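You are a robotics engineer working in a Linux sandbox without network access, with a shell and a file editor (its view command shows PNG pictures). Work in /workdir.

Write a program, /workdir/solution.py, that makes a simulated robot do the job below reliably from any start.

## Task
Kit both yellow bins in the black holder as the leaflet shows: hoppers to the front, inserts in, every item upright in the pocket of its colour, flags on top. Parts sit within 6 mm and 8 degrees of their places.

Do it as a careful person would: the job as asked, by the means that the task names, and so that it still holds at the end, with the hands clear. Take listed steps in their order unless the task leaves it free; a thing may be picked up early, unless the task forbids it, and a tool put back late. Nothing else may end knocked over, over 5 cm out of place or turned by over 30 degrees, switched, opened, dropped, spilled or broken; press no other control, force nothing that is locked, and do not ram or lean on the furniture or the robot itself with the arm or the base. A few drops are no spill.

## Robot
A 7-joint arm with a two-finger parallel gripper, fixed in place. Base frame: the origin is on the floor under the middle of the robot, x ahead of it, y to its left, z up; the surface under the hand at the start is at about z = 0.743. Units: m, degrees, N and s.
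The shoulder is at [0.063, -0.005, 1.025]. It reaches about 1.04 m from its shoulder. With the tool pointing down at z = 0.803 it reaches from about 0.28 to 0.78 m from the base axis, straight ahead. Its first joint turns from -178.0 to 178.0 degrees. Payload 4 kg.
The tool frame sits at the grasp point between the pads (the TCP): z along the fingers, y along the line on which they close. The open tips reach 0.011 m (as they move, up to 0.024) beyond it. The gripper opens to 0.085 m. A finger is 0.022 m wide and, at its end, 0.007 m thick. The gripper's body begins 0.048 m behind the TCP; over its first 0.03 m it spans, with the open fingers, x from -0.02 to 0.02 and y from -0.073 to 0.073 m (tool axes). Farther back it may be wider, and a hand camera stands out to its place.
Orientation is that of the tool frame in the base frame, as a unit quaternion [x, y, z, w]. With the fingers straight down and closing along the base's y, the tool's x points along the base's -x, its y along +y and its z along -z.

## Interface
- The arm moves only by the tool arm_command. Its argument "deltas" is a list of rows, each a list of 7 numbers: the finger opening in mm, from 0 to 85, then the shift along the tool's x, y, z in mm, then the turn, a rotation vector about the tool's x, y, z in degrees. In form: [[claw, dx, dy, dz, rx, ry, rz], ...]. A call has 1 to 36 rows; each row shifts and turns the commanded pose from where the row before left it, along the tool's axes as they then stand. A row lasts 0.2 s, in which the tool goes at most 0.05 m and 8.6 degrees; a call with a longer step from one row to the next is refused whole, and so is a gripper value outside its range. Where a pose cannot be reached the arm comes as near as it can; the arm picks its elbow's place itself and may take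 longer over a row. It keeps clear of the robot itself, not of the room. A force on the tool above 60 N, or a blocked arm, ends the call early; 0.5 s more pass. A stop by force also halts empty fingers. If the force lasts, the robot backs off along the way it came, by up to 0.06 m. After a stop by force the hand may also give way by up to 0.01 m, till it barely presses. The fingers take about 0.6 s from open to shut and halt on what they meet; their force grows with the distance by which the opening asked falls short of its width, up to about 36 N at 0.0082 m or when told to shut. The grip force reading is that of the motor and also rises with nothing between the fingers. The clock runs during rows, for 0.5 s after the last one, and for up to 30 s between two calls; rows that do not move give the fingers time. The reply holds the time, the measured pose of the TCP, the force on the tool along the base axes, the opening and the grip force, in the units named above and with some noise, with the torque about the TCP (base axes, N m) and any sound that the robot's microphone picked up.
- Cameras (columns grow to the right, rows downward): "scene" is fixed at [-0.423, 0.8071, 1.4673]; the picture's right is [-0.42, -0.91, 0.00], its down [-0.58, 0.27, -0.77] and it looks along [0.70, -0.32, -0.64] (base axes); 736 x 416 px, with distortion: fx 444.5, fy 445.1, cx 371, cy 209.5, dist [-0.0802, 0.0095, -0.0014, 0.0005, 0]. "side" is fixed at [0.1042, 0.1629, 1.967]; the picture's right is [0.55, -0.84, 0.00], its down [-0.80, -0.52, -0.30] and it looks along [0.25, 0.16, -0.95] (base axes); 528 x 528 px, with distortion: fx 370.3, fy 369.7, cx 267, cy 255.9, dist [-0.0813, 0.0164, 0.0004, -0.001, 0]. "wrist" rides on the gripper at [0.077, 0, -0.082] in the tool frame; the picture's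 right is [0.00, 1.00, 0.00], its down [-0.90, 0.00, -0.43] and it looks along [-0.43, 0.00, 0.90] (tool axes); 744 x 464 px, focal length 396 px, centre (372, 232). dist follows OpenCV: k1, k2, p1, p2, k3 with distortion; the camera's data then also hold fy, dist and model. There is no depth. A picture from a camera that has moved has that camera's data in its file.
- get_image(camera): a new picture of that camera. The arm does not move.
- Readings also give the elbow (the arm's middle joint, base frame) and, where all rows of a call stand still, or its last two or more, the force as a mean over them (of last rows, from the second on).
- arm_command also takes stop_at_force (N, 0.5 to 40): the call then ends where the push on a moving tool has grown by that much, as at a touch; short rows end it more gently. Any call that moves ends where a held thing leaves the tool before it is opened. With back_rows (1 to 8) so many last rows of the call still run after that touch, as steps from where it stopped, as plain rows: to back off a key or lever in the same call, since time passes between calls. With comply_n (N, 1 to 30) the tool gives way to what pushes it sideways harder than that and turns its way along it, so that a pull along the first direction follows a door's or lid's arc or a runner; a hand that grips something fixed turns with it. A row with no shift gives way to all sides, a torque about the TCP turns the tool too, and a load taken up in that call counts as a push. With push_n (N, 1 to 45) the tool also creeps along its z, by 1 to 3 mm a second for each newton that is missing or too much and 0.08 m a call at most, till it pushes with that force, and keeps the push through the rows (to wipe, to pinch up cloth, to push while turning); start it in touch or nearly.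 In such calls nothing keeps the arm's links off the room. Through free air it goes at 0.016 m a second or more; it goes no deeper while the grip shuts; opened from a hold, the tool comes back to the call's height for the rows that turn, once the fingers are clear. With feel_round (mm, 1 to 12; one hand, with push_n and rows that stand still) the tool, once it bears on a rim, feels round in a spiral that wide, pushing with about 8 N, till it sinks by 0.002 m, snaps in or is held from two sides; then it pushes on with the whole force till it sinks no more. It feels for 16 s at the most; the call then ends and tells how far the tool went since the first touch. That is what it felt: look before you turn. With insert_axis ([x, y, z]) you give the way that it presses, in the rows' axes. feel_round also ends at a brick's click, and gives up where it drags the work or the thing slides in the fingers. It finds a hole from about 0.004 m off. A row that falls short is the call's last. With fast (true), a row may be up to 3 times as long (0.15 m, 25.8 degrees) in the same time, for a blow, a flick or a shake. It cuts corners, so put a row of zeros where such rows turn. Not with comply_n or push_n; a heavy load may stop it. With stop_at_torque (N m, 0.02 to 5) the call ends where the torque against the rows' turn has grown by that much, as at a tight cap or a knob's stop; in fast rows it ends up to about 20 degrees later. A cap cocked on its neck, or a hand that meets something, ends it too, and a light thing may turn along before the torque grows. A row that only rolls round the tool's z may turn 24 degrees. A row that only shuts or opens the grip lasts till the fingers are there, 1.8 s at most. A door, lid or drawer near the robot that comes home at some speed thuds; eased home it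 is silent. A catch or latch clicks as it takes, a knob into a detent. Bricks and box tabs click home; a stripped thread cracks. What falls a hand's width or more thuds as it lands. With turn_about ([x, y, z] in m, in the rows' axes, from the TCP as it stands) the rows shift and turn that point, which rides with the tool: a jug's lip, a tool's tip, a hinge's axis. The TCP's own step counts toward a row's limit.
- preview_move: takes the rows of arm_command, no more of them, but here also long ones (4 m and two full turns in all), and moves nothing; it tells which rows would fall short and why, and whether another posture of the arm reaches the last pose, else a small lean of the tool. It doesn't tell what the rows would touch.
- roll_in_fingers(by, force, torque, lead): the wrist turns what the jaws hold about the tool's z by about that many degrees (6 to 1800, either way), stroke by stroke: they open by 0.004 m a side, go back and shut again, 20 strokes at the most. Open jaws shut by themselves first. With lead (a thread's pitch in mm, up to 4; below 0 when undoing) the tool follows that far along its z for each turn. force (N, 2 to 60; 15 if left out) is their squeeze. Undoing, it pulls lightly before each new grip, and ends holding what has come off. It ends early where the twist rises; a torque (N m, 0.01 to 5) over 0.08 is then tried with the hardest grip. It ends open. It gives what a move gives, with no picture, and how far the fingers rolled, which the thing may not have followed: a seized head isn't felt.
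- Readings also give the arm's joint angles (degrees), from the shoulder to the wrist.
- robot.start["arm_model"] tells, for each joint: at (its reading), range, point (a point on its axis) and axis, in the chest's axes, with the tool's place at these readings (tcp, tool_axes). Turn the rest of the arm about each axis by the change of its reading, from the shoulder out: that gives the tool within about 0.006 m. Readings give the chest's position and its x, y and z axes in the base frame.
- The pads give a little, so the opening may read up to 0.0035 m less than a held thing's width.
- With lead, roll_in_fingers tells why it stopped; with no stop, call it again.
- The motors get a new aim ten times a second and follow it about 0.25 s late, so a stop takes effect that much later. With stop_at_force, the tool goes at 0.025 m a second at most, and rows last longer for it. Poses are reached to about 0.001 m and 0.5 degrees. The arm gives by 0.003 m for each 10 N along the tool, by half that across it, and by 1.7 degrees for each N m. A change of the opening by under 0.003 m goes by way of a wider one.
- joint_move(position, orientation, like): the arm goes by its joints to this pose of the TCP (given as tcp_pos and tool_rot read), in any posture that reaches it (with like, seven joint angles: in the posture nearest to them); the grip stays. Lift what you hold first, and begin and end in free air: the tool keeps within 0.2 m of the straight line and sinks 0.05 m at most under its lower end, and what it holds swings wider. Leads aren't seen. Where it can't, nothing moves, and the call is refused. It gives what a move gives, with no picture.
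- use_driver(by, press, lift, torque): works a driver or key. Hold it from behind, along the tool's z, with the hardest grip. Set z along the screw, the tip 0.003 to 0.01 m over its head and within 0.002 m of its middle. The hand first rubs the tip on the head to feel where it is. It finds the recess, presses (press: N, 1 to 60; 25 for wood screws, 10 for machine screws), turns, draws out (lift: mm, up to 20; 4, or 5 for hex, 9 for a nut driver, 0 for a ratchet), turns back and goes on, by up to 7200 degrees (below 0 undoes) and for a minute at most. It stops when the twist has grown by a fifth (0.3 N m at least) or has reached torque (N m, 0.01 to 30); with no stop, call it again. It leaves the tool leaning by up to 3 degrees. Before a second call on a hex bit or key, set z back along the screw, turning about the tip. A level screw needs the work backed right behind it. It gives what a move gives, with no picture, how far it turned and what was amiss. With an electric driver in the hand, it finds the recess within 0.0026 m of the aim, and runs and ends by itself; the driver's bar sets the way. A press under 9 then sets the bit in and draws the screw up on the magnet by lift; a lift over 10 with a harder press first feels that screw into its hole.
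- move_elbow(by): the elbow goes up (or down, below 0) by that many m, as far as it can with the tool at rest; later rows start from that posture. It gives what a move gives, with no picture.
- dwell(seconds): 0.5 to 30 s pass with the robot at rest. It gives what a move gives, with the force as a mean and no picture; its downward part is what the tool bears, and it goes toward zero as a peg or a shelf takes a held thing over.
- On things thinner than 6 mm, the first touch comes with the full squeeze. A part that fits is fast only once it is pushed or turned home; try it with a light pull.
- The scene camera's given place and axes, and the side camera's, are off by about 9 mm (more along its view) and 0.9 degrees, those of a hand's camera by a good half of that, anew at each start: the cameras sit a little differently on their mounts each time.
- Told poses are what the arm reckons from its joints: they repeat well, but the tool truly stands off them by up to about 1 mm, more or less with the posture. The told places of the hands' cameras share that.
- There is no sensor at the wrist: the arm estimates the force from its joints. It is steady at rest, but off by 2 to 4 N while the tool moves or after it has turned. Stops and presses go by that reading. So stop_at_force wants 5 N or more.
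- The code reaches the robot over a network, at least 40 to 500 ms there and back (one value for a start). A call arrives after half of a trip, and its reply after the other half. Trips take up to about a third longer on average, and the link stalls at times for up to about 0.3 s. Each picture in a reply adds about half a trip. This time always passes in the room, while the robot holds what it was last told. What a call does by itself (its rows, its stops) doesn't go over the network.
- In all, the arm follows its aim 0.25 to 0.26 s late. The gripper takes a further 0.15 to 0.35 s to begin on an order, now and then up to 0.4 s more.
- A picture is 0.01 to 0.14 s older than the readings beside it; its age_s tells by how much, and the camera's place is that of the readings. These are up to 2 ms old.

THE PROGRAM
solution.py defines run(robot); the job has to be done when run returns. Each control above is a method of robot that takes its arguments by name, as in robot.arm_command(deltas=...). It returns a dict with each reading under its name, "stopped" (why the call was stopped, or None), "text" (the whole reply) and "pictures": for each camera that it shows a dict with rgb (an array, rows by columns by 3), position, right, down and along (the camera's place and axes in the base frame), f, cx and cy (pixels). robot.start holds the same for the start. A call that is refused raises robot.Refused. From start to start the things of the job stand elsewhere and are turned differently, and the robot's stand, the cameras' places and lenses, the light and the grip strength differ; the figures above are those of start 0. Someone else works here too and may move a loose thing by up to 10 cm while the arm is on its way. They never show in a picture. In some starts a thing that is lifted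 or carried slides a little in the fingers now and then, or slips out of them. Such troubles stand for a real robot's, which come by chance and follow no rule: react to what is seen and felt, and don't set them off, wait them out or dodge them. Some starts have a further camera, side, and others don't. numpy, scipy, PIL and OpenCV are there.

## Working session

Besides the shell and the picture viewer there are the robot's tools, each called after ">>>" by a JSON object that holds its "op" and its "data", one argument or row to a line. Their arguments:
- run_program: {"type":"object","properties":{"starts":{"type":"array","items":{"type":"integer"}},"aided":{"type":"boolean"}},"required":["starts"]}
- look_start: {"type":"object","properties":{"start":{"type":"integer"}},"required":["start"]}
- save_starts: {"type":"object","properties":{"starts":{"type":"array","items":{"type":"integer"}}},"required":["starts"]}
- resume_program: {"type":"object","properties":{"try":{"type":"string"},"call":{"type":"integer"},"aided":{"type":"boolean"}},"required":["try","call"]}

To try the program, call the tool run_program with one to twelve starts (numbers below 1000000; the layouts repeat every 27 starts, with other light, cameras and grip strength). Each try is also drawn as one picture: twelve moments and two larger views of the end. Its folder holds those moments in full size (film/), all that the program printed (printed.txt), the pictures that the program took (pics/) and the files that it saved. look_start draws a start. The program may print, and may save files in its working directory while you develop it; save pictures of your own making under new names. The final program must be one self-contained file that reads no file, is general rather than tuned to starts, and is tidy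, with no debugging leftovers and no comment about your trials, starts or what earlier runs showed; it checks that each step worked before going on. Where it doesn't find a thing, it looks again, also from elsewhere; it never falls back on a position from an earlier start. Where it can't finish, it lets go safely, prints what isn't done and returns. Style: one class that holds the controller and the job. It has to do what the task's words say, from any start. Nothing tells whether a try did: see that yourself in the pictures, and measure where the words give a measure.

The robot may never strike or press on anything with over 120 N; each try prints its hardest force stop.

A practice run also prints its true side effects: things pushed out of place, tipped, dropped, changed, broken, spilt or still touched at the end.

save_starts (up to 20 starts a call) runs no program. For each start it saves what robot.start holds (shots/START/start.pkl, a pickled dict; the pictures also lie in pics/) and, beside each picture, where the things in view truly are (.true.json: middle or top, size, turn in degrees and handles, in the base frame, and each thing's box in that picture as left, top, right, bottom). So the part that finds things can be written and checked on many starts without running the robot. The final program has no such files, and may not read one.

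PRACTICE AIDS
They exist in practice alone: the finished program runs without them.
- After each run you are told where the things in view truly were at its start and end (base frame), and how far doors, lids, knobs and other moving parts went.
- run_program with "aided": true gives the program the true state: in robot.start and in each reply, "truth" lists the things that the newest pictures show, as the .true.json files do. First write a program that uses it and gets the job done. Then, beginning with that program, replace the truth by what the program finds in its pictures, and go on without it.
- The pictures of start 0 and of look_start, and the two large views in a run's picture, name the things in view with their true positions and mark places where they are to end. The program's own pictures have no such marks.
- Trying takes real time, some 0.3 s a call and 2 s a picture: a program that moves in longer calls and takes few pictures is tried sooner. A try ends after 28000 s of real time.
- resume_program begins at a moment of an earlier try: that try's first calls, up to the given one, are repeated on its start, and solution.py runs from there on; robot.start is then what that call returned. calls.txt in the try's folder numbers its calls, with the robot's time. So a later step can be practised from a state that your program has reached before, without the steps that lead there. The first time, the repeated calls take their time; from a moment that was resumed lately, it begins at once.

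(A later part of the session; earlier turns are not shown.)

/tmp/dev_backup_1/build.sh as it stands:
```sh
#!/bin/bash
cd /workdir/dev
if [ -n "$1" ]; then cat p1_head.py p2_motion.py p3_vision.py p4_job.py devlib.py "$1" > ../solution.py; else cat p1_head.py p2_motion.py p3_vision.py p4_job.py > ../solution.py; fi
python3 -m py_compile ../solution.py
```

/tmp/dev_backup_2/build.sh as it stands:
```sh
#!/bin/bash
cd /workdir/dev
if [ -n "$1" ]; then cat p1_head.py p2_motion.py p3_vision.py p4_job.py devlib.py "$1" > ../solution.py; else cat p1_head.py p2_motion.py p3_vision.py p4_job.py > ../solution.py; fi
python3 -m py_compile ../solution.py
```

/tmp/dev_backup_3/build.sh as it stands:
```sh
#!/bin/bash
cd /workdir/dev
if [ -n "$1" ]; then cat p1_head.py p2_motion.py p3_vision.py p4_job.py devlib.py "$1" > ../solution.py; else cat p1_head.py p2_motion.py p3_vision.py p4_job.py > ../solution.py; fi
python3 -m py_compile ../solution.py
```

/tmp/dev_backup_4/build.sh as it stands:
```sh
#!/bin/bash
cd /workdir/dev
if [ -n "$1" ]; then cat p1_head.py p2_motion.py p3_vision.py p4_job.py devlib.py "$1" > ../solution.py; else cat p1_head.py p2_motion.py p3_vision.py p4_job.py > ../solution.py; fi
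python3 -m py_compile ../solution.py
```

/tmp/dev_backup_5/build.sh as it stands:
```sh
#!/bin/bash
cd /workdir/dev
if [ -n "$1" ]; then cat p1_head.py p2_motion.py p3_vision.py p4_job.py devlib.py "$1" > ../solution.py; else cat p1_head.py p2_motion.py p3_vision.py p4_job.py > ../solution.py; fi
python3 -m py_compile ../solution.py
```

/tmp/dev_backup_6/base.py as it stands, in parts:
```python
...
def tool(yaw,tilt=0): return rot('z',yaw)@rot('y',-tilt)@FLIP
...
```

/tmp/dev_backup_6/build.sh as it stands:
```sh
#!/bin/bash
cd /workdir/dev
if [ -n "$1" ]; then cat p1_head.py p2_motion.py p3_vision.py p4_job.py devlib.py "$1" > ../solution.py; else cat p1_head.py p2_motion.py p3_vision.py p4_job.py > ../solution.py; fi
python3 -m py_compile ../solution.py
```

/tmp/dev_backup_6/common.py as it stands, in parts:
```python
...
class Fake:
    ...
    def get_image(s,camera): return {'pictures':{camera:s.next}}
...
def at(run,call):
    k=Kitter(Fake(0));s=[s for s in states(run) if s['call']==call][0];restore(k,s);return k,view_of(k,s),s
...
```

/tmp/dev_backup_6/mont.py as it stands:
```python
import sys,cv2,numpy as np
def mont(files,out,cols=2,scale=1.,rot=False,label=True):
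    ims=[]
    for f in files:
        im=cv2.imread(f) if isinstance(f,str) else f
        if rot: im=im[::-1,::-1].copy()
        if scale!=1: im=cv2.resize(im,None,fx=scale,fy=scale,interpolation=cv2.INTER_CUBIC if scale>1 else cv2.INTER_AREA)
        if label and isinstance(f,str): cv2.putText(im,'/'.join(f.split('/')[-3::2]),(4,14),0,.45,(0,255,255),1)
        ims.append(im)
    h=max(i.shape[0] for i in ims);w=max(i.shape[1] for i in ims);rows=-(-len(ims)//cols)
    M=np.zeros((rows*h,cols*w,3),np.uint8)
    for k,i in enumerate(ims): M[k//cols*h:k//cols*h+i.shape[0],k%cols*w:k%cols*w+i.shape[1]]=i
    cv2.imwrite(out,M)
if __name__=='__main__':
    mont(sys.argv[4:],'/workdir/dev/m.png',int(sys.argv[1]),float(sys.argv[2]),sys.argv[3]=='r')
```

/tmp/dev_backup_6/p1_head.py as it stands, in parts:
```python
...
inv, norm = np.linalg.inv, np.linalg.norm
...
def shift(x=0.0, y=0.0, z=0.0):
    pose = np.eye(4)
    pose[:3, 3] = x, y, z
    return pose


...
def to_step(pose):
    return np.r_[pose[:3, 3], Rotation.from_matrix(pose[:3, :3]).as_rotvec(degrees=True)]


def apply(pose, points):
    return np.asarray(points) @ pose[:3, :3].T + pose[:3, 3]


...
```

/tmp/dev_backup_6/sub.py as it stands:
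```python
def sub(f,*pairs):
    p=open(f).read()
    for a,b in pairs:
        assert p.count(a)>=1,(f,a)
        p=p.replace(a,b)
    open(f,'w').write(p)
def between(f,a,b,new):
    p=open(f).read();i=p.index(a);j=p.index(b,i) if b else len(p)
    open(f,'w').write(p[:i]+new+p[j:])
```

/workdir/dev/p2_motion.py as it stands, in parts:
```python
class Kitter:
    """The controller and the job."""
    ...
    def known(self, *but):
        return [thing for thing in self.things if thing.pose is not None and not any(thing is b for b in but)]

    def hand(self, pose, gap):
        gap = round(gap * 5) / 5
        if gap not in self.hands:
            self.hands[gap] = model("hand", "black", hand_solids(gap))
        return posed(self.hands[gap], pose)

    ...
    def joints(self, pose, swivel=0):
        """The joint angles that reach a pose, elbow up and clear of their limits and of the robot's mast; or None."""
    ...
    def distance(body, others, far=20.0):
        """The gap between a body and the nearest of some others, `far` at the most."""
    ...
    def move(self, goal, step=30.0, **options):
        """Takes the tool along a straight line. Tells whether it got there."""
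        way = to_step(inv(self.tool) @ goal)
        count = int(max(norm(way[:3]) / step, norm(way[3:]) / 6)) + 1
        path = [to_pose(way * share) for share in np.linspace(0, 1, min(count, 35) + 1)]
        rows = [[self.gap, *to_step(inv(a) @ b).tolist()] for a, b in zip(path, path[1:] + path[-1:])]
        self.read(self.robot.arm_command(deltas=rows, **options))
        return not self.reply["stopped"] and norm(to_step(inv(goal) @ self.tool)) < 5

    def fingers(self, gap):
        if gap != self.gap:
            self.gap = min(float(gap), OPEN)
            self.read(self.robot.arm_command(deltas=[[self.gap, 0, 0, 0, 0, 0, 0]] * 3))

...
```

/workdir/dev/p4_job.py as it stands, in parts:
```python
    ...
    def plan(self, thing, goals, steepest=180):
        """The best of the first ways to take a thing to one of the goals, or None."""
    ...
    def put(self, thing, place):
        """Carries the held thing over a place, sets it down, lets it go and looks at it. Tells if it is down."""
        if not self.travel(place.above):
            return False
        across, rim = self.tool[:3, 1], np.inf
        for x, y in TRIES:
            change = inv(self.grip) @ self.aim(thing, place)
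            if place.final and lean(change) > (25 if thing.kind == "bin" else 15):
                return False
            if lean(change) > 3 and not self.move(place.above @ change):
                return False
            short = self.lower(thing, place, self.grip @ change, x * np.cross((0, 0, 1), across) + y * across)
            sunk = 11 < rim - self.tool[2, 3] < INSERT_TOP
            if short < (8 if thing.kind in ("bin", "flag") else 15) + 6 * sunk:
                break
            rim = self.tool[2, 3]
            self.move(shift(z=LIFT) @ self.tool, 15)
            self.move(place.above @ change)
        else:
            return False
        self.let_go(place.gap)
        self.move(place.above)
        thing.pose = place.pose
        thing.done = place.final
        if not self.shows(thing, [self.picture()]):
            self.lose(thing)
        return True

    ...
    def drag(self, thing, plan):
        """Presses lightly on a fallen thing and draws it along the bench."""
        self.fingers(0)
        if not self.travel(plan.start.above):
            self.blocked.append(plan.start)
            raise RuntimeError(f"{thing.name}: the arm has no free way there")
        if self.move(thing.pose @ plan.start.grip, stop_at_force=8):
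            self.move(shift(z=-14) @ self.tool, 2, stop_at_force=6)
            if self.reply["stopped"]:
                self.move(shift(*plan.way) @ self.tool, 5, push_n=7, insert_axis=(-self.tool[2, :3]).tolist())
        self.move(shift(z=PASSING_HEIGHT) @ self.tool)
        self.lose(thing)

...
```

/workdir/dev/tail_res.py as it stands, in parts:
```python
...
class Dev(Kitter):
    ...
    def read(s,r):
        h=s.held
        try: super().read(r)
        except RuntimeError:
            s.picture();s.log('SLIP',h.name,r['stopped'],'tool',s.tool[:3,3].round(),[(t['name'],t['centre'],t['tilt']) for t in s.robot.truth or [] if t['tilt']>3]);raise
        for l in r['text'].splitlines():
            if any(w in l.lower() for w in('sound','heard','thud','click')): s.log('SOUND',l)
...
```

View /workdir/dev/m.png

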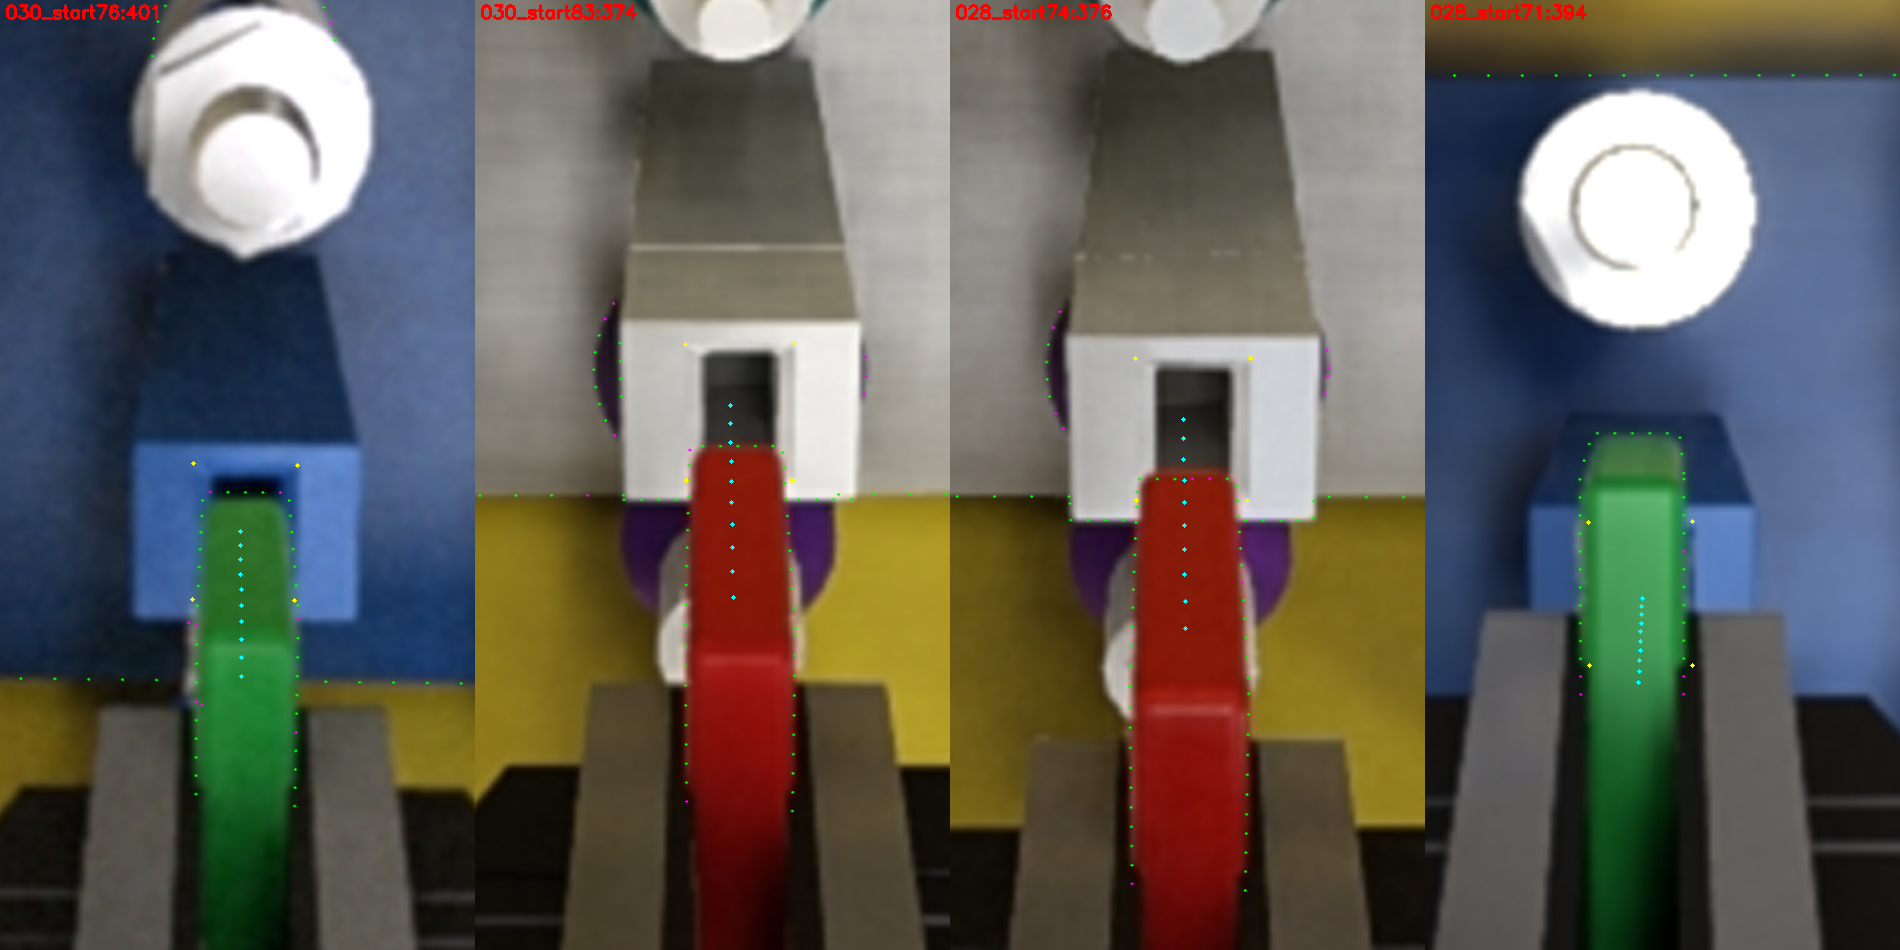

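```bash
cd /workdir/dev; cat > tail_feel.py <<'E'

def run(robot):
    k=Kitter.__new__(Kitter);k.robot=robot;k.held=None;k.read(robot.start);k.gap=0;a=k.tool
    r=robot.arm_command(deltas=[[0,0,0,0,0,0,0]]*3,push_n=10,feel_round=4,insert_axis=(-k.tool[2,:3]).tolist());k.read(r)
    print(r['text'][:900]);print('moved',(k.tool-a)[:3,3].round(1),to_step(inv(a)@k.tool).round(1))
    robot.get_image(camera='wrist')
E
./build.sh tail_feel.py
```

```text
(no output)
```

>>> {"op": "resume_program", "data": {
  "try": "030_start76",
  "call": 403
}}

```text
start 76: the program ran to its end; ended at 835 s after 2 calls; force stops 0; side effects: kit flag green is still touched; picture: runs/031_start76/film.png
truly, at the start (base frame, m): pocket insert middle [0.238, 0.538, 0.802], turned 45.0 degrees; kit bin middle [0.053, 0.701, 0.803], turned 126.0 degrees; chain spray can middle [0.475, 0.572, 0.804], turned 103.0 degrees; grease cartridge middle [0.348, 0.116, 0.806], turned 115.0 degrees; threadlocker bottle middle [0.564, -0.084, 0.801], turned -34.0 degrees; oil bottle middle [0.114, 0.426, 0.801], turned -73.0 degrees; sensor carton middle [0.692, 0.293, 0.799], turned 8.0 degrees; fuse carton middle [0.141, 0.476, 0.799], turned -15.0 degrees; kit flag middle [0.376, 0.613, 0.767], turned -45.0 degrees; pocket insert middle [0.665, 0.098, 0.802], turned 42.0 degrees; kit bin middle [0.823, -0.107, 0.803], turned 115.0 degrees; safety pin carton middle [0.64, -0.019, 0.799], turned -27.0 degrees; shim carton middle [0.211, 0.389, 0.799], turned -148.0 degrees; floor anchor middle [0.486, 0.027, 0.811], turned -33.0 degrees; floor anchor middle [0.537, -0.005, 0.811], turned -30.0 degrees; resin cartridge middle [0.161, 0.334, 0.806], turned -73.0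 degrees
truly, at the end (base frame, m): pocket insert middle [0.352, 0.338, 0.812], turned -45.0 degrees; kit bin middle [0.345, 0.329, 0.809], turned 135.0 degrees; chain spray can middle [0.379, 0.405, 0.818], turned -166.0 degrees; grease cartridge middle [0.418, 0.366, 0.82], turned -129.0 degrees; threadlocker bottle middle [0.326, 0.365, 0.815], turned 116.0 degrees; oil bottle middle [0.377, 0.312, 0.815], turned 152.0 degrees; sensor carton middle [0.285, 0.311, 0.813], turned 135.0 degrees; fuse carton middle [0.326, 0.272, 0.813], turned -45.0 degrees; kit flag middle [0.352, 0.338, 0.88], turned -45.0 degrees; pocket insert middle [0.475, 0.215, 0.812], turned -45.0 degrees; kit bin middle [0.468, 0.207, 0.809], turned 135.0 degrees; safety pin carton middle [0.503, 0.282, 0.813], turned -45.0 degrees; shim carton middle [0.541, 0.243, 0.813], turned 135.0 degrees; floor anchor middle [0.501, 0.189, 0.819], turned -79.0 degrees; floor anchor middle [0.449, 0.242, 0.819], turned -74.0 degrees; resin cartridge middle [0.409, 0.189, 0.82], turned 149.0 degrees
time: 834.9
tcp_pos: [0.4748, 0.2169, 0.9111]
tool_rot: [0.921, -0.381, 0.08, 0.031]
wrist_force: [-1.2, -1.6, 2.4]
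mean force: [-1.05, -1.94, 6.58]
moment: [0.26, -0.28, 0.14]
finger_gap: 0.0061
grasp_force: 26.5
joint angles: [34.9, 27.8, 1.5, 97.3, 11.1, 53.3, -85.1]
elbow: [0.2238, 0.1081, 1.397]
joints allow a turn about the tool's z of: [160.0, -310.0]
the tool went since the first touch: [0.0002, -0.0025, -0.0159]
chest position: [-0.0001, 0.0002, 1.0249]
chest axes: [[1.0, 0.0, 0.0], [0.0, 1.0, 0.0], [0.0, 0.0, 1.0]]
stopped in row 3: it sank and bears again, or is held from two sides; the commanded pose is now the measured one
moved [  0.5  -2.4 -16. ] [-0.7  1.3 16.1  0.2 -0.1 -0. ]
```

```bash
cd /workdir/dev; python3 - <<'E'
from sub import *
sub('p4_job.py',
("""            sunk = 11 <""","""            if thing.kind == "flag" and self.reply["stopped"] and 8 < short < 30:
                rim = self.tool[2, 3]
                self.press(self.tool, 10, feel_round=4)
                short -= rim - self.tool[2, 3]
            sunk = 11 <"""),
("""                self.move(shift(*plan.way) @ self.tool, 5, push_n=7, insert_axis=(-self.tool[2, :3]).tolist())
""","""                self.press(shift(*plan.way) @ self.tool, 7)
"""))
sub('p2_motion.py',
("""*to_step(inv(a) @ b).tolist()]""","""*to_step(inv(a) @ b).round(5).tolist()]"""),
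("""    def fingers(self, gap):""","""    def press(self, goal, force, **options):
        \"\"\"Takes the tool slowly to a pose while it pushes down with this force.\"\"\"
        self.move(goal, 5, push_n=force, insert_axis=(-self.tool[2, :3]).tolist(), **options)

    def fingers(self, gap):"""))
E
./build.sh tail_log.py; ./rg.sh 030_start79 151 190 | grep -v shows | cut -c1-150; python3 mont.py 3 0.85 3 ../runs/030_start79/v154.jpg ../runs/030_start79/v156.jpg ../runs/030_start79/v192.jpg
```

```text
#151 fit follow yellow bin 0.63 moved [-4.2 1.4 0 0 0 0.8] err 
#151 fit follow yellow bin 0.58 moved [-0.1 0.8 0 0 0 0.2] err 
#151 fit follow yellow bin 0.76 moved [-1.3 0.1 0 0 0 0.2] err 
#151 fit follow yellow bin 0.76 moved [-1.2 0.1 0 0 0 0.1] err 
#151 fit follow white insert 0.05 moved [0 0.6 0 0 0 -0.4] err 
#151 fit follow white insert 0.05 moved [0 0 0 0 0 0] err 
#151 fit follow blue insert 0.91 moved [0 0.2 0 0 0 -0.1] err 
#151 fit follow blue insert 0.91 moved [0 0.2 0 0 0 -0.1] err 
#151 fit locate purple bottle 0.05 moved [-2.1 0.6 0 0 0 -0.8] err 
#151 find purple bottle 0.78 
#151 PICK purple bottle tilt 90 at [-21.   0.] w 25.5 depth 2.5 cant 0 z 44 lean 90 final False
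#152 fingers 35.5 35.1 0 
#154 fit confirm purple bottle 0.83 moved [-0.1 -0.3 -0.3 0.1 0 0] err 
#155 move pick True  [-0.2 0.2 -0.1 0.1 0 -0.1] F [-0.5 -0.4 -0.2] 35.1
#156 fit confirm purple bottle 0.9 moved [-0.1 -0.3 0.1 -0.1 0 0] err 
#157 move pick False  3: force [2.3 -0.6 7.1 -0.6 -0.5 0.2] F [-0.1 0.1 1.8] 35.1
#157 LOSE pick purple bottle 
#157 SAY purple bottle: the hand was stopped on the way down
#158 move withdraw True  [0.2 -1.5 0.3 -0.1 0.1 -0.1] F [-1.8 0.3 1.2] 35.1
#159 fingers 85.0 85.3 0.1 
#167 fit follow yellow bin 0.75 moved [-0.3 -0.4 0 0 0 0.1] err 
#167 fit follow yellow bin 0.75 moved [-0.3 -0.3 0 0 0 0] err 
#167 fit follow yellow bin 0.87 moved [0.8 0.5 0 0 0 -0.2] err 
#167 fit follow yellow bin 0.88 moved [0.8 0.4 0 0 0 -0.2] err 
#167 fit follow white insert 0.35 moved [-0.3 0.4 0 0 0 0] err 
#167 fit follow white insert 0.35 moved [0 0.1 0 0 0 0] err 
#167 fit follow blue insert 0.91 moved [-0.1 0 0 0 0 0] err 
#167 fit follow blue insert 0.91 moved [-0.1 0 0 0 0 0] err 
#167 fit locate purple bottle 0.78 moved [0.1 0.5 0.2 0 0 0] err 
#167 PICK green carton tilt 0 at [-0.  0.] w 40 depth 0 cant 0 z 110 lean 0 final False
#168 fingers 58.0 58.3 0.1 
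#170 fit confirm green carton 0.92 moved [0 0.3 0 0 0 0.1] err 
#171 move pick True  [0.4 -0.5 0.4 -0.1 0.1 0.1] F [-1.0 0 -0.5] 58.3
#172 fit confirm green carton 0.95 moved [0.3 0.1 0 0 0 0] err 
#173 move pick True  [-0.1 -0.1 0.4 -0.1 0.1 0.1] F [0.2 1.0 0.8] 58.3
#174 fit confirm green carton 0.96 moved [-0.1 0.1 0 0 0 0] err 
#175 fingers 33 40.0 24.2 
#176 move pick True  [-0.3 0.3 -0.5 0 0 0] F [0.9 1.6 -1.4] 40.0
#177 move pick True  [-0.2 -0.8 -0.2 -0.2 0.1 0] F [0.5 -0.6 -0.9] 40.0
#179 aim green carton 0.95 moved [-0.3 -1.5 0.3 0 0.2 0] err 
#180 move lower True  [-0.8 -0.1 -0.5 0.1 0.1 0] F [-0.4 1.7 0.8] 40.0
#181 aim green carton 0.95 moved [-0.2 -1.5 0.1 0 0.1 0] err 
#182 move lower True  [0.3 -0.1 0.5 0.1 0.1 0] F [0.2 -0.4 0.3] 40.0
#183 move lower True  [-0.1 0 1.2 -0.4 0 0.1] F [-0.1 -0.1 2.7] 40.0
#184 fingers 47.0 47.3 0 
#185 move let_go True  [0.3 -0.5 0.7 0 0 0] F [-0.6 0 -2.3] 47.3
#186 move put True  [0.2 -0.5 -0.3 0.1 -0.2 0] F [0 0.4 -0.9] 47.3
#187 PICK purple bottle tilt 60 at [-21.   0.] w 25.5 depth 2.5 cant 0 z 30 lean 90 final False
#188 fingers 35.5 35.9 0.1 
#190 fit confirm purple bottle 0.89 moved [-0.1 -0.3 -0.1 0.5 -0.1 0] err 
```

View /workdir/dev/m.png

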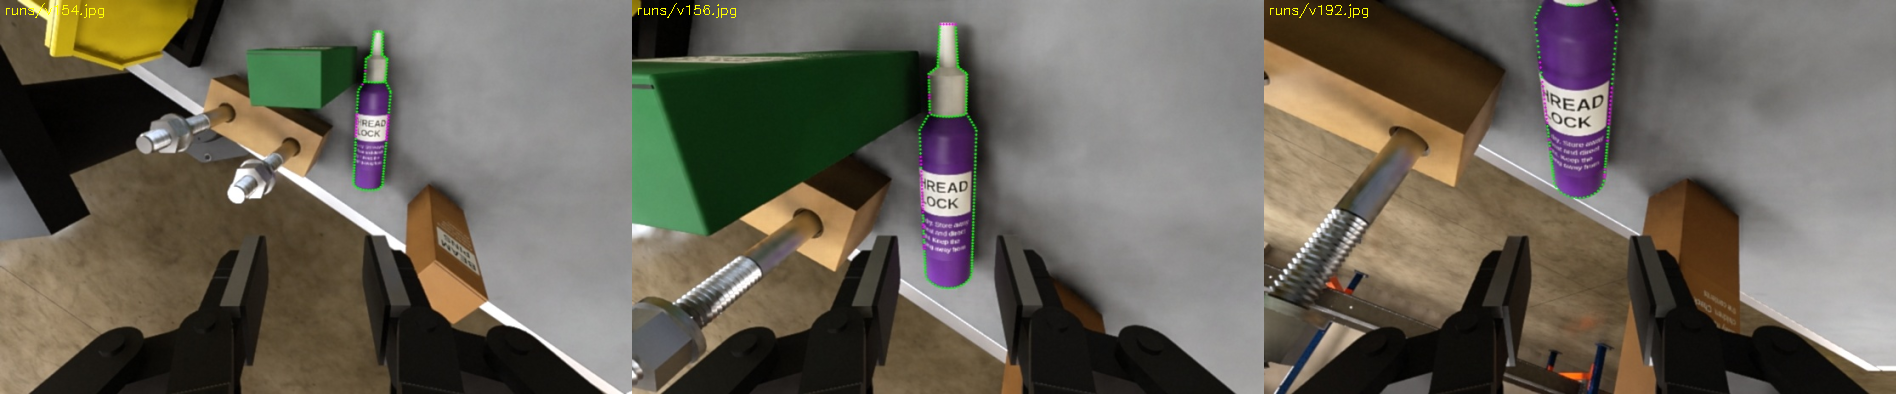

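```bash
cd /workdir/dev; cat > t40.py <<'E'
from common import *
k,v,s=at('030_start79',156);T=shift(2.3,-.6,7.1-50)@k.tool;h=k.hand(T,35.1)
for o in k.known():
    d=k.distance(h,[o],30)
    if d<30:
        p=apply(inv(T)@o.pose,o.wire);print(o.name,round(d,1),p.min(0).round(),p.max(0).round())
        if o.kind=='carton': print(apply(inv(T)@o.pose,o.solids[0].points)[o.solids[0].points[:,2]>50].round())
print(apply(T,h.wire)[:,2].min()-k.table,k.joints(T))
E
python3 t40.py
```

```text
wood anchor rack 18.6 [ -32. -158.   11.] [ 46. -44.  78.]
purple bottle -5.4 [-44. -26.  16.] [78. -0. 41.]
green carton 7.9 [ 40. -96. -69.] [ 68. -26.  55.]
[[ 40. -96. -59.]
 [ 68. -96. -59.]
 [ 40. -57. -69.]
 [ 68. -57. -69.]]
steel anchor 23.6 [ -18. -110.  -76.] [  6. -66.  52.]
brown carton 3.3 [-87.  -6. -95.] [-42.  71.  31.]
[[-65.  -6. -83.]
 [-42.   9. -87.]
 [-87.  25. -91.]
 [-65.  41. -95.]]
8.19560311076782 [-7.86096093 63.51751743  0.         52.19722421 -1.54143242 79.27232056 84.5836771 ]
```

>>> {"op": "run_program", "data": {
  "starts": [84,85,86,87,88,89,90,91]
}}

```text
start 84: the program ran to its end; ended at 869 s after 408 calls; force stops 0; side effects: none; picture: runs/032_start84/film.png
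truly, at the start (base frame, m): pocket insert middle [0.238, 0.609, 0.802], turned 45.0 degrees; kit bin middle [0.103, 0.789, 0.803], turned 126.0 degrees; chain spray can middle [0.215, 0.49, 0.804], turned 51.0 degrees; grease cartridge middle [0.487, 0.134, 0.806], turned -118.0 degrees; threadlocker bottle middle [0.569, -0.013, 0.801], turned -38.0 degrees; oil bottle middle [0.15, 0.478, 0.801], turned -67.0 degrees; sensor carton middle [0.625, 0.386, 0.799], turned 0.0 degrees; fuse carton middle [0.245, 0.294, 0.799], turned 145.0 degrees; kit flag middle [0.368, 0.69, 0.767], turned -65.0 degrees; pocket insert middle [0.673, 0.163, 0.802], turned 41.0 degrees; kit bin middle [0.865, 0.02, 0.803], turned 136.0 degrees; safety pin carton middle [0.665, -0.025, 0.799], turned -62.0 degrees; shim carton middle [0.056, 0.504, 0.799], turned -6.0 degrees; floor anchor middle [0.563, 0.105, 0.811], turned -38.0 degrees; floor anchor middle [0.611, 0.069, 0.811], turned -35.0 degrees; resin cartridge middle [0.188, 0.421, 0.806], turned 117.0 degrees
truly, at the end (base frame, m): pocket insert middle [0.354, 0.404, 0.812], turned -45.0 degrees; kit bin middle [0.345, 0.397, 0.809], turned 135.0 degrees; chain spray can middle [0.38, 0.471, 0.818], turned 120.0 degrees; grease cartridge middle [0.42, 0.431, 0.82], turned 45.0 degrees; threadlocker bottle middle [0.328, 0.429, 0.815], turned 100.0 degrees; oil bottle middle [0.38, 0.378, 0.815], turned 28.0 degrees; sensor carton middle [0.287, 0.377, 0.813], turned 135.0 degrees; fuse carton middle [0.327, 0.338, 0.813], turned 135.0 degrees; kit flag middle [0.353, 0.404, 0.88], turned -45.0 degrees; pocket insert middle [0.476, 0.283, 0.812], turned -45.0 degrees; kit bin middle [0.468, 0.276, 0.809], turned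 135.0 degrees; safety pin carton middle [0.502, 0.349, 0.813], turned -45.0 degrees; shim carton middle [0.542, 0.308, 0.813], turned 135.0 degrees; floor anchor middle [0.449, 0.308, 0.819], turned -97.0 degrees; floor anchor middle [0.502, 0.256, 0.819], turned -97.0 degrees; resin cartridge middle [0.409, 0.256, 0.82], turned -25.0 degrees
Both kits are complete.

start 85: the program ran to its end; ended at 1097 s after 462 calls; force stops 0; side effects: none; picture: runs/032_start85/film.png
truly, at the start (base frame, m): pocket insert middle [0.167, 0.609, 0.802], turned 45.0 degrees; kit bin middle [-0.016, 0.736, 0.803], turned 127.0 degrees; chain spray can middle [0.149, 0.468, 0.804], turned 165.0 degrees; grease cartridge middle [0.615, 0.37, 0.806], turned -68.0 degrees; threadlocker bottle middle [0.494, 0.01, 0.801], turned -51.0 degrees; oil bottle middle [0.018, 0.495, 0.801], turned -36.0 degrees; sensor carton middle [0.504, 0.112, 0.799], turned -30.0 degrees; fuse carton middle [0.39, 0.497, 0.799], turned -39.0 degrees; kit flag middle [0.298, 0.688, 0.767], turned -45.0 degrees; pocket insert middle [0.634, 0.156, 0.802], turned 52.0 degrees; kit bin middle [0.755, -0.037, 0.803], turned 147.0 degrees; safety pin carton middle [0.616, 0.028, 0.799], turned -60.0 degrees; shim carton middle [0.088, 0.535, 0.799], turned -18.0 degrees; floor anchor middle [0.411, 0.104, 0.811], turned -55.0 degrees; floor anchor middle [0.447, 0.056, 0.811], turned -52.0 degrees; resin cartridge middle [0.112, 0.354, 0.806], turned -118.0 degrees
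truly, at the end (base frame, m): pocket insert middle [0.283, 0.407, 0.812], turned -45.0 degrees; kit bin middle [0.276, 0.399, 0.809], turned 135.0 degrees; chain spray can middle [0.31, 0.474, 0.818], turned -143.0 degrees; grease cartridge middle [0.35, 0.433, 0.82], turned 37.0 degrees; threadlocker bottle middle [0.257, 0.433, 0.815], turned 87.0 degrees; oil bottle middle [0.309, 0.38, 0.815], turned 3.0 degrees; sensor carton middle [0.217, 0.38, 0.813], turned 135.0 degrees; fuse carton middle [0.256, 0.34, 0.813], turned -45.0 degrees; kit flag middle [0.284, 0.407, 0.88], turned -45.0 degrees; pocket insert middle [0.404, 0.285, 0.812], turned -45.0 degrees; kit bin middle [0.397, 0.277, 0.809], turned 135.0 degrees; safety pin carton middle [0.431, 0.351, 0.813], turned -45.0 degrees; shim carton middle [0.47, 0.311, 0.813], turned 135.0 degrees; floor anchor middle [0.378, 0.311, 0.819], turned -119.0 degrees; floor anchor middle [0.43, 0.259, 0.819], turned -99.0 degrees; resin cartridge middle [0.338, 0.258, 0.82], turned 157.0 degrees
yellow bin: not where it was
yellow bin: slipped out of the fingers
red cartridge: slipped out of the fingers
Both kits are complete.

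start 86: the program ran to its end; ended at 903 s after 392 calls; force stops 0; side effects: none; picture: runs/032_start86/film.png
truly, at the start (base frame, m): pocket insert middle [0.296, 0.481, 0.802], turned 45.0 degrees; kit bin middle [0.08, 0.606, 0.803], turned 149.0 degrees; chain spray can middle [0.321, 0.308, 0.804], turned -95.0 degrees; grease cartridge middle [0.576, 0.028, 0.806], turned 161.0 degrees; threadlocker bottle middle [0.689, -0.069, 0.801], turned -46.0 degrees; oil bottle middle [0.176, 0.321, 0.801], turned -44.0 degrees; sensor carton middle [0.642, -0.039, 0.799], turned -44.0 degrees; fuse carton middle [0.174, 0.395, 0.799], turned -26.0 degrees; kit flag middle [0.415, 0.507, 0.767], turned -42.0 degrees; pocket insert middle [0.77, -0.009, 0.802], turned 49.0 degrees; kit bin middle [0.948, -0.13, 0.803], turned -46.0 degrees; safety pin carton middle [0.72, -0.107, 0.799], turned -128.0 degrees; shim carton middle [0.252, 0.339, 0.799], turned -59.0 degrees; floor anchor middle [0.549, -0.048, 0.811], turned -52.0 degrees; floor anchor middle [0.587, -0.094, 0.811], turned -49.0 degrees; resin cartridge middle [0.216, 0.272, 0.806], turned -146.0 degrees
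truly, at the end (base frame, m): pocket insert middle [0.426, 0.265, 0.812], turned -45.0 degrees; kit bin middle [0.417, 0.256, 0.809], turned 135.0 degrees; chain spray can middle [0.452, 0.332, 0.818], turned 84.0 degrees; grease cartridge middle [0.492, 0.292, 0.82], turned 158.0 degrees; threadlocker bottle middle [0.399, 0.291, 0.815], turned -64.0 degrees; oil bottle middle [0.452, 0.239, 0.815], turned -168.0 degrees; sensor carton middle [0.36, 0.238, 0.813], turned -45.0 degrees; fuse carton middle [0.4, 0.199, 0.813], turned 135.0 degrees; kit flag middle [0.426, 0.265, 0.88], turned 135.0 degrees; pocket insert middle [0.547, 0.142, 0.812], turned -45.0 degrees; kit bin middle [0.538, 0.135, 0.809], turned 135.0 degrees; safety pin carton middle [0.574, 0.208, 0.813], turned 135.0 degrees; shim carton middle [0.612, 0.169, 0.813], turned 135.0 degrees; floor anchor middle [0.572, 0.116, 0.819], turned -91.0 degrees; floor anchor middle [0.52, 0.169, 0.819], turned -74.0 degrees; resin cartridge middle [0.48, 0.116, 0.82], turned 111.0 degrees
Both kits are complete.

start 87: the program ran to its end; ended at 1058 s after 463 calls; force stops 0; side effects: none; picture: runs/032_start87/film.png
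truly, at the start (base frame, m): pocket insert middle [0.202, 0.644, 0.802], turned 45.0 degrees; kit bin middle [0.052, 0.835, 0.803], turned 118.0 degrees; chain spray can middle [0.184, 0.498, 0.804], turned -178.0 degrees; grease cartridge middle [0.275, 0.262, 0.806], turned 142.0 degrees; threadlocker bottle middle [0.552, 0.025, 0.801], turned -71.0 degrees; oil bottle middle [0.103, 0.501, 0.801], turned -53.0 degrees; sensor carton middle [0.582, 0.135, 0.799], turned -51.0 degrees; fuse carton middle [0.341, 0.767, 0.799], turned -65.0 degrees; kit flag middle [0.315, 0.682, 0.767], turned -46.0 degrees; pocket insert middle [0.644, 0.203, 0.802], turned 45.0 degrees; kit bin middle [0.811, 0.047, 0.803], turned -30.0 degrees; safety pin carton middle [0.597, 0.07, 0.799], turned 35.0 degrees; shim carton middle [0.119, 0.565, 0.799], turned -22.0 degrees; floor anchor middle [0.49, 0.143, 0.811], turned -60.0 degrees; floor anchor middle [0.521, 0.091, 0.811], turned -57.0 degrees; resin cartridge middle [0.381, 0.623, 0.806], turned 92.0 degrees
truly, at the end (base frame, m): pocket insert middle [0.321, 0.441, 0.812], turned -44.0 degrees; kit bin middle [0.312, 0.433, 0.809], turned 135.0 degrees; chain spray can middle [0.348, 0.507, 0.818], turned -120.0 degrees; grease cartridge middle [0.388, 0.468, 0.82], turned -145.0 degrees; threadlocker bottle middle [0.296, 0.467, 0.815], turned 60.0 degrees; oil bottle middle [0.349, 0.415, 0.815], turned -1.0 degrees; sensor carton middle [0.256, 0.414, 0.813], turned 135.0 degrees; fuse carton middle [0.297, 0.374, 0.813], turned 135.0 degrees; kit flag middle [0.321, 0.441, 0.88], turned -44.0 degrees; pocket insert middle [0.442, 0.318, 0.812], turned -44.0 degrees; kit bin middle [0.433, 0.31, 0.809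], turned 135.0 degrees; safety pin carton middle [0.47, 0.385, 0.813], turned -44.0 degrees; shim carton middle [0.509, 0.345, 0.813], turned 136.0 degrees; floor anchor middle [0.416, 0.344, 0.819], turned -122.0 degrees; floor anchor middle [0.469, 0.292, 0.819], turned -117.0 degrees; resin cartridge middle [0.377, 0.291, 0.82], turned -13.0 degrees
yellow bin: slipped out of the fingers
white insert: not where it was
Both kits are complete.

start 88: the program ran to its end; ended at 879 s after 418 calls; force stops 0; side effects: none; picture: runs/032_start88/film.png
truly, at the start (base frame, m): pocket insert middle [0.278, 0.566, 0.802], turned 47.0 degrees; kit bin middle [0.075, 0.724, 0.803], turned -54.0 degrees; chain spray can middle [0.465, 0.498, 0.804], turned 5.0 degrees; grease cartridge middle [0.577, 0.127, 0.806], turned 30.0 degrees; threadlocker bottle middle [0.673, 0.03, 0.801], turned -47.0 degrees; oil bottle middle [0.182, 0.403, 0.801], turned -17.0 degrees; sensor carton middle [0.629, 0.064, 0.799], turned 56.0 degrees; fuse carton middle [0.073, 0.521, 0.799], turned -124.0 degrees; kit flag middle [0.426, 0.619, 0.767], turned -74.0 degrees; pocket insert middle [0.719, 0.146, 0.802], turned 50.0 degrees; kit bin middle [0.892, -0.011, 0.803], turned 150.0 degrees; safety pin carton middle [0.714, 0.337, 0.799], turned 3.0 degrees; shim carton middle [0.11, 0.452, 0.799], turned 39.0 degrees; floor anchor middle [0.517, 0.078, 0.811], turned -54.0 degrees; floor anchor middle [0.553, 0.03, 0.811], turned -51.0 degrees; resin cartridge middle [0.212, 0.317, 0.806], turned 62.0 degrees
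truly, at the end (base frame, m): pocket insert middle [0.391, 0.373, 0.812], turned -45.0 degrees; kit bin middle [0.382, 0.364, 0.809], turned 135.0 degrees; chain spray can middle [0.419, 0.44, 0.818], turned 82.0 degrees; grease cartridge middle [0.458, 0.401, 0.82], turned 170.0 degrees; threadlocker bottle middle [0.366, 0.4, 0.815], turned 89.0 degrees; oil bottle middle [0.418, 0.348, 0.815], turned -124.0 degrees; sensor carton middle [0.326, 0.347, 0.813], turned 135.0 degrees; fuse carton middle [0.364, 0.307, 0.813], turned -45.0 degrees; kit flag middle [0.392, 0.373, 0.88], turned -45.0 degrees; pocket insert middle [0.512, 0.25, 0.812], turned -45.0 degrees; kit bin middle [0.503, 0.24, 0.809], turned 135.0 degrees; safety pin carton middle [0.54, 0.317, 0.813], turned -45.0 degrees; shim carton middle [0.579, 0.275, 0.813], turned -45.0 degrees; floor anchor middle [0.487, 0.276, 0.819], turned -112.0 degrees; floor anchor middle [0.539, 0.224, 0.819], turned -108.0 degrees; resin cartridge middle [0.446, 0.224, 0.82], turned -21.0 degrees
Both kits are complete.

start 89: the program ran to its end; ended at 868 s after 431 calls; force stops 0; side effects: none; picture: runs/032_start89/film.png
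truly, at the start (base frame, m): pocket insert middle [0.165, 0.548, 0.802], turned 52.0 degrees; kit bin middle [-0.031, 0.711, 0.803], turned 112.0 degrees; chain spray can middle [0.034, 0.488, 0.804], turned -152.0 degrees; grease cartridge middle [0.513, 0.125, 0.806], turned 19.0 degrees; threadlocker bottle middle [0.577, 0.037, 0.801], turned -59.0 degrees; oil bottle middle [0.054, 0.428, 0.801], turned -24.0 degrees; sensor carton middle [0.59, 0.312, 0.799], turned 19.0 degrees; fuse carton middle [0.342, 0.731, 0.799], turned -54.0 degrees; kit flag middle [0.333, 0.566, 0.767], turned -54.0 degrees; pocket insert middle [0.644, 0.139, 0.802], turned 43.0 degrees; kit bin middle [0.791, -0.033, 0.803], turned 124.0 degrees; safety pin carton middle [0.576, -0.08, 0.799], turned -42.0 degrees; shim carton middle [0.448, 0.55, 0.799], turned 85.0 degrees; floor anchor middle [0.459, 0.047, 0.811], turned -46.0 degrees; floor anchor middle [0.501, 0.005, 0.811], turned -43.0 degrees; resin cartridge middle [0.223, 0.243, 0.806], turned 160.0 degrees
truly, at the end (base frame, m): pocket insert middle [0.318, 0.371, 0.812], turned -45.0 degrees; kit bin middle [0.311, 0.362, 0.809], turned 135.0 degrees; chain spray can middle [0.345, 0.438, 0.818], turned -98.0 degrees; grease cartridge middle [0.384, 0.398, 0.82], turned 137.0 degrees; threadlocker bottle middle [0.292, 0.397, 0.815], turned 77.0 degrees; oil bottle middle [0.345, 0.344, 0.815], turned 35.0 degrees; sensor carton middle [0.252, 0.344, 0.813], turned 135.0 degrees; fuse carton middle [0.292, 0.304, 0.813], turned 135.0 degrees; kit flag middle [0.318, 0.371, 0.88], turned -45.0 degrees; pocket insert middle [0.441, 0.249, 0.812], turned -46.0 degrees; kit bin middle [0.432, 0.24, 0.809],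 turned 134.0 degrees; safety pin carton middle [0.469, 0.316, 0.813], turned -46.0 degrees; shim carton middle [0.508, 0.274, 0.813], turned -46.0 degrees; floor anchor middle [0.416, 0.276, 0.819], turned -91.0 degrees; floor anchor middle [0.466, 0.222, 0.819], turned -95.0 degrees; resin cartridge middle [0.374, 0.224, 0.82], turned 35.0 degrees
Both kits are complete.

start 90: the program ran to its end; ended at 1029 s after 362 calls; force stops 0; side effects: kit shims on the floor; picture: runs/032_start90/film.png
truly, at the start (base frame, m): pocket insert middle [0.497, 0.249, 0.802], turned 4.0 degrees; kit bin middle [0.411, 0.517, 0.803], turned 89.0 degrees; chain spray can middle [0.78, 0.268, 0.804], turned 105.0 degrees; grease cartridge middle [0.618, -0.08, 0.806], turned 15.0 degrees; threadlocker bottle middle [0.294, -0.295, 0.801], turned -93.0 degrees; oil bottle middle [0.367, 0.162, 0.801], turned -72.0 degrees; sensor carton middle [0.592, -0.267, 0.799], turned -79.0 degrees; fuse carton middle [0.389, 0.225, 0.799], turned -73.0 degrees; kit flag middle [0.663, 0.137, 0.767], turned -67.0 degrees; pocket insert middle [0.491, -0.348, 0.802], turned 4.0 degrees; kit bin middle [0.43, -0.599, 0.803], turned -109.0 degrees; safety pin carton middle [0.366, -0.423, 0.799], turned -76.0 degrees; shim carton middle [0.303, 0.391, 0.799], turned -144.0 degrees; floor anchor middle [0.359, -0.295, 0.811], turned -90.0 degrees; floor anchor middle [0.36, -0.355, 0.811], turned -87.0 degrees; resin cartridge middle [0.308, 0.142, 0.806], turned -40.0 degrees
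truly, at the end (base frame, m): pocket insert middle [0.497, 0.249, 0.802], turned 4.0 degrees; kit bin middle [0.409, 0.461, 0.809], turned 83.0 degrees; chain spray can middle [0.78, 0.268, 0.804], turned 105.0 degrees; grease cartridge middle [0.618, -0.08, 0.806], turned 15.0 degrees; threadlocker bottle middle [0.294, -0.295, 0.801], turned -93.0 degrees; oil bottle middle [0.367, 0.162, 0.801], turned -72.0 degrees; sensor carton middle [0.592, -0.267, 0.799], turned -79.0 degrees; fuse carton middle [0.389, 0.225, 0.799], turned -73.0 degrees; kit flag middle [0.663, 0.137, 0.767], turned -67.0 degrees; pocket insert middle [0.439, -0.139, 0.812], turned -90.0 degrees; kit bin middle [0.427, -0.139, 0.809], turned 90.0 degrees; safety pin carton middle [0.506, -0.112, 0.813], turned -90.0 degrees; shim carton middle [0.089, 0.389, 0.014], turned 74.0 degrees; floor anchor middle [0.44, -0.102, 0.819], turned -136.0 degrees; floor anchor middle [0.44, -0.176, 0.819], turned -134.0 degrees; resin cartridge middle [0.373, -0.112, 0.82], turned -162.0 degrees
yellow bin: slipped out of the fingers
yellow bin: no way to take it
yellow bin: no way to take it
yellow bin: no way to take it
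brown carton: slipped out of the fingers
brown carton: slipped out of the fingers
pink carton: not to be seen
Not done: yellow bin, white insert, purple bottle, teal bottle, red cartridge, blue can, green carton, black carton, pink carton, red flag

start 91: the program ran to its end; ended at 1094 s after 465 calls; force stops 0; side effects: none; picture: runs/032_start91/film.png
truly, at the start (base frame, m): pocket insert middle [0.528, 0.236, 0.802], turned -4.0 degrees; kit bin middle [0.46, 0.439, 0.803], turned 86.0 degrees; chain spray can middle [0.327, -0.104, 0.804], turned -91.0 degrees; grease cartridge middle [0.446, -0.313, 0.806], turned 46.0 degrees; threadlocker bottle middle [0.383, -0.459, 0.801], turned -84.0 degrees; oil bottle middle [0.356, 0.116, 0.801], turned -96.0 degrees; sensor carton middle [0.444, -0.387, 0.799], turned -65.0 degrees; fuse carton middle [0.424, 0.247, 0.799], turned -45.0 degrees; kit flag middle [0.645, 0.112, 0.767], turned -97.0 degrees; pocket insert middle [0.556, -0.408, 0.802], turned -5.0 degrees; kit bin middle [0.556, -0.656, 0.803], turned -73.0 degrees; safety pin carton middle [0.368, -0.553, 0.799], turned -103.0 degrees; shim carton middle [0.392, 0.311, 0.799], turned 126.0 degrees; floor anchor middle [0.356, -0.33, 0.811], turned -71.0 degrees; floor anchor middle [0.377, -0.386, 0.811], turned -68.0 degrees; resin cartridge middle [0.422, 0.127, 0.806], turned -92.0 degrees
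truly, at the end (base frame, m): pocket insert middle [0.487, -0.013, 0.812], turned -89.0 degrees; kit bin middle [0.476, -0.014, 0.809], turned 90.0 degrees; chain spray can middle [0.553, 0.016, 0.818], turned -3.0 degrees; grease cartridge middle [0.553, -0.04, 0.82], turned 11.0 degrees; threadlocker bottle middle [0.487, 0.024, 0.815], turned 63.0 degrees; oil bottle middle [0.488, -0.049, 0.815], turned 134.0 degrees; sensor carton middle [0.42, 0.015, 0.813], turned 91.0 degrees; fuse carton middle [0.422, -0.041, 0.813], turned -89.0 degrees; kit flag middle [0.487, -0.013, 0.88], turned 90.0 degrees; pocket insert middle [0.486, -0.185, 0.812], turned -89.0 degrees; kit bin middle [0.475, -0.185, 0.809], turned 90.0 degrees; safety pin carton middle [0.551, -0.155, 0.813], turned -89.0 degrees; shim carton middle [0.553, -0.212, 0.813], turned -89.0 degrees; floor anchor middle [0.486, -0.222, 0.819], turned -129.0 degrees; floor anchor middle [0.486, -0.147, 0.819], turned -108.0 degrees; resin cartridge middle [0.42, -0.157, 0.82], turned 166.0 degrees
Both kits are complete.
```

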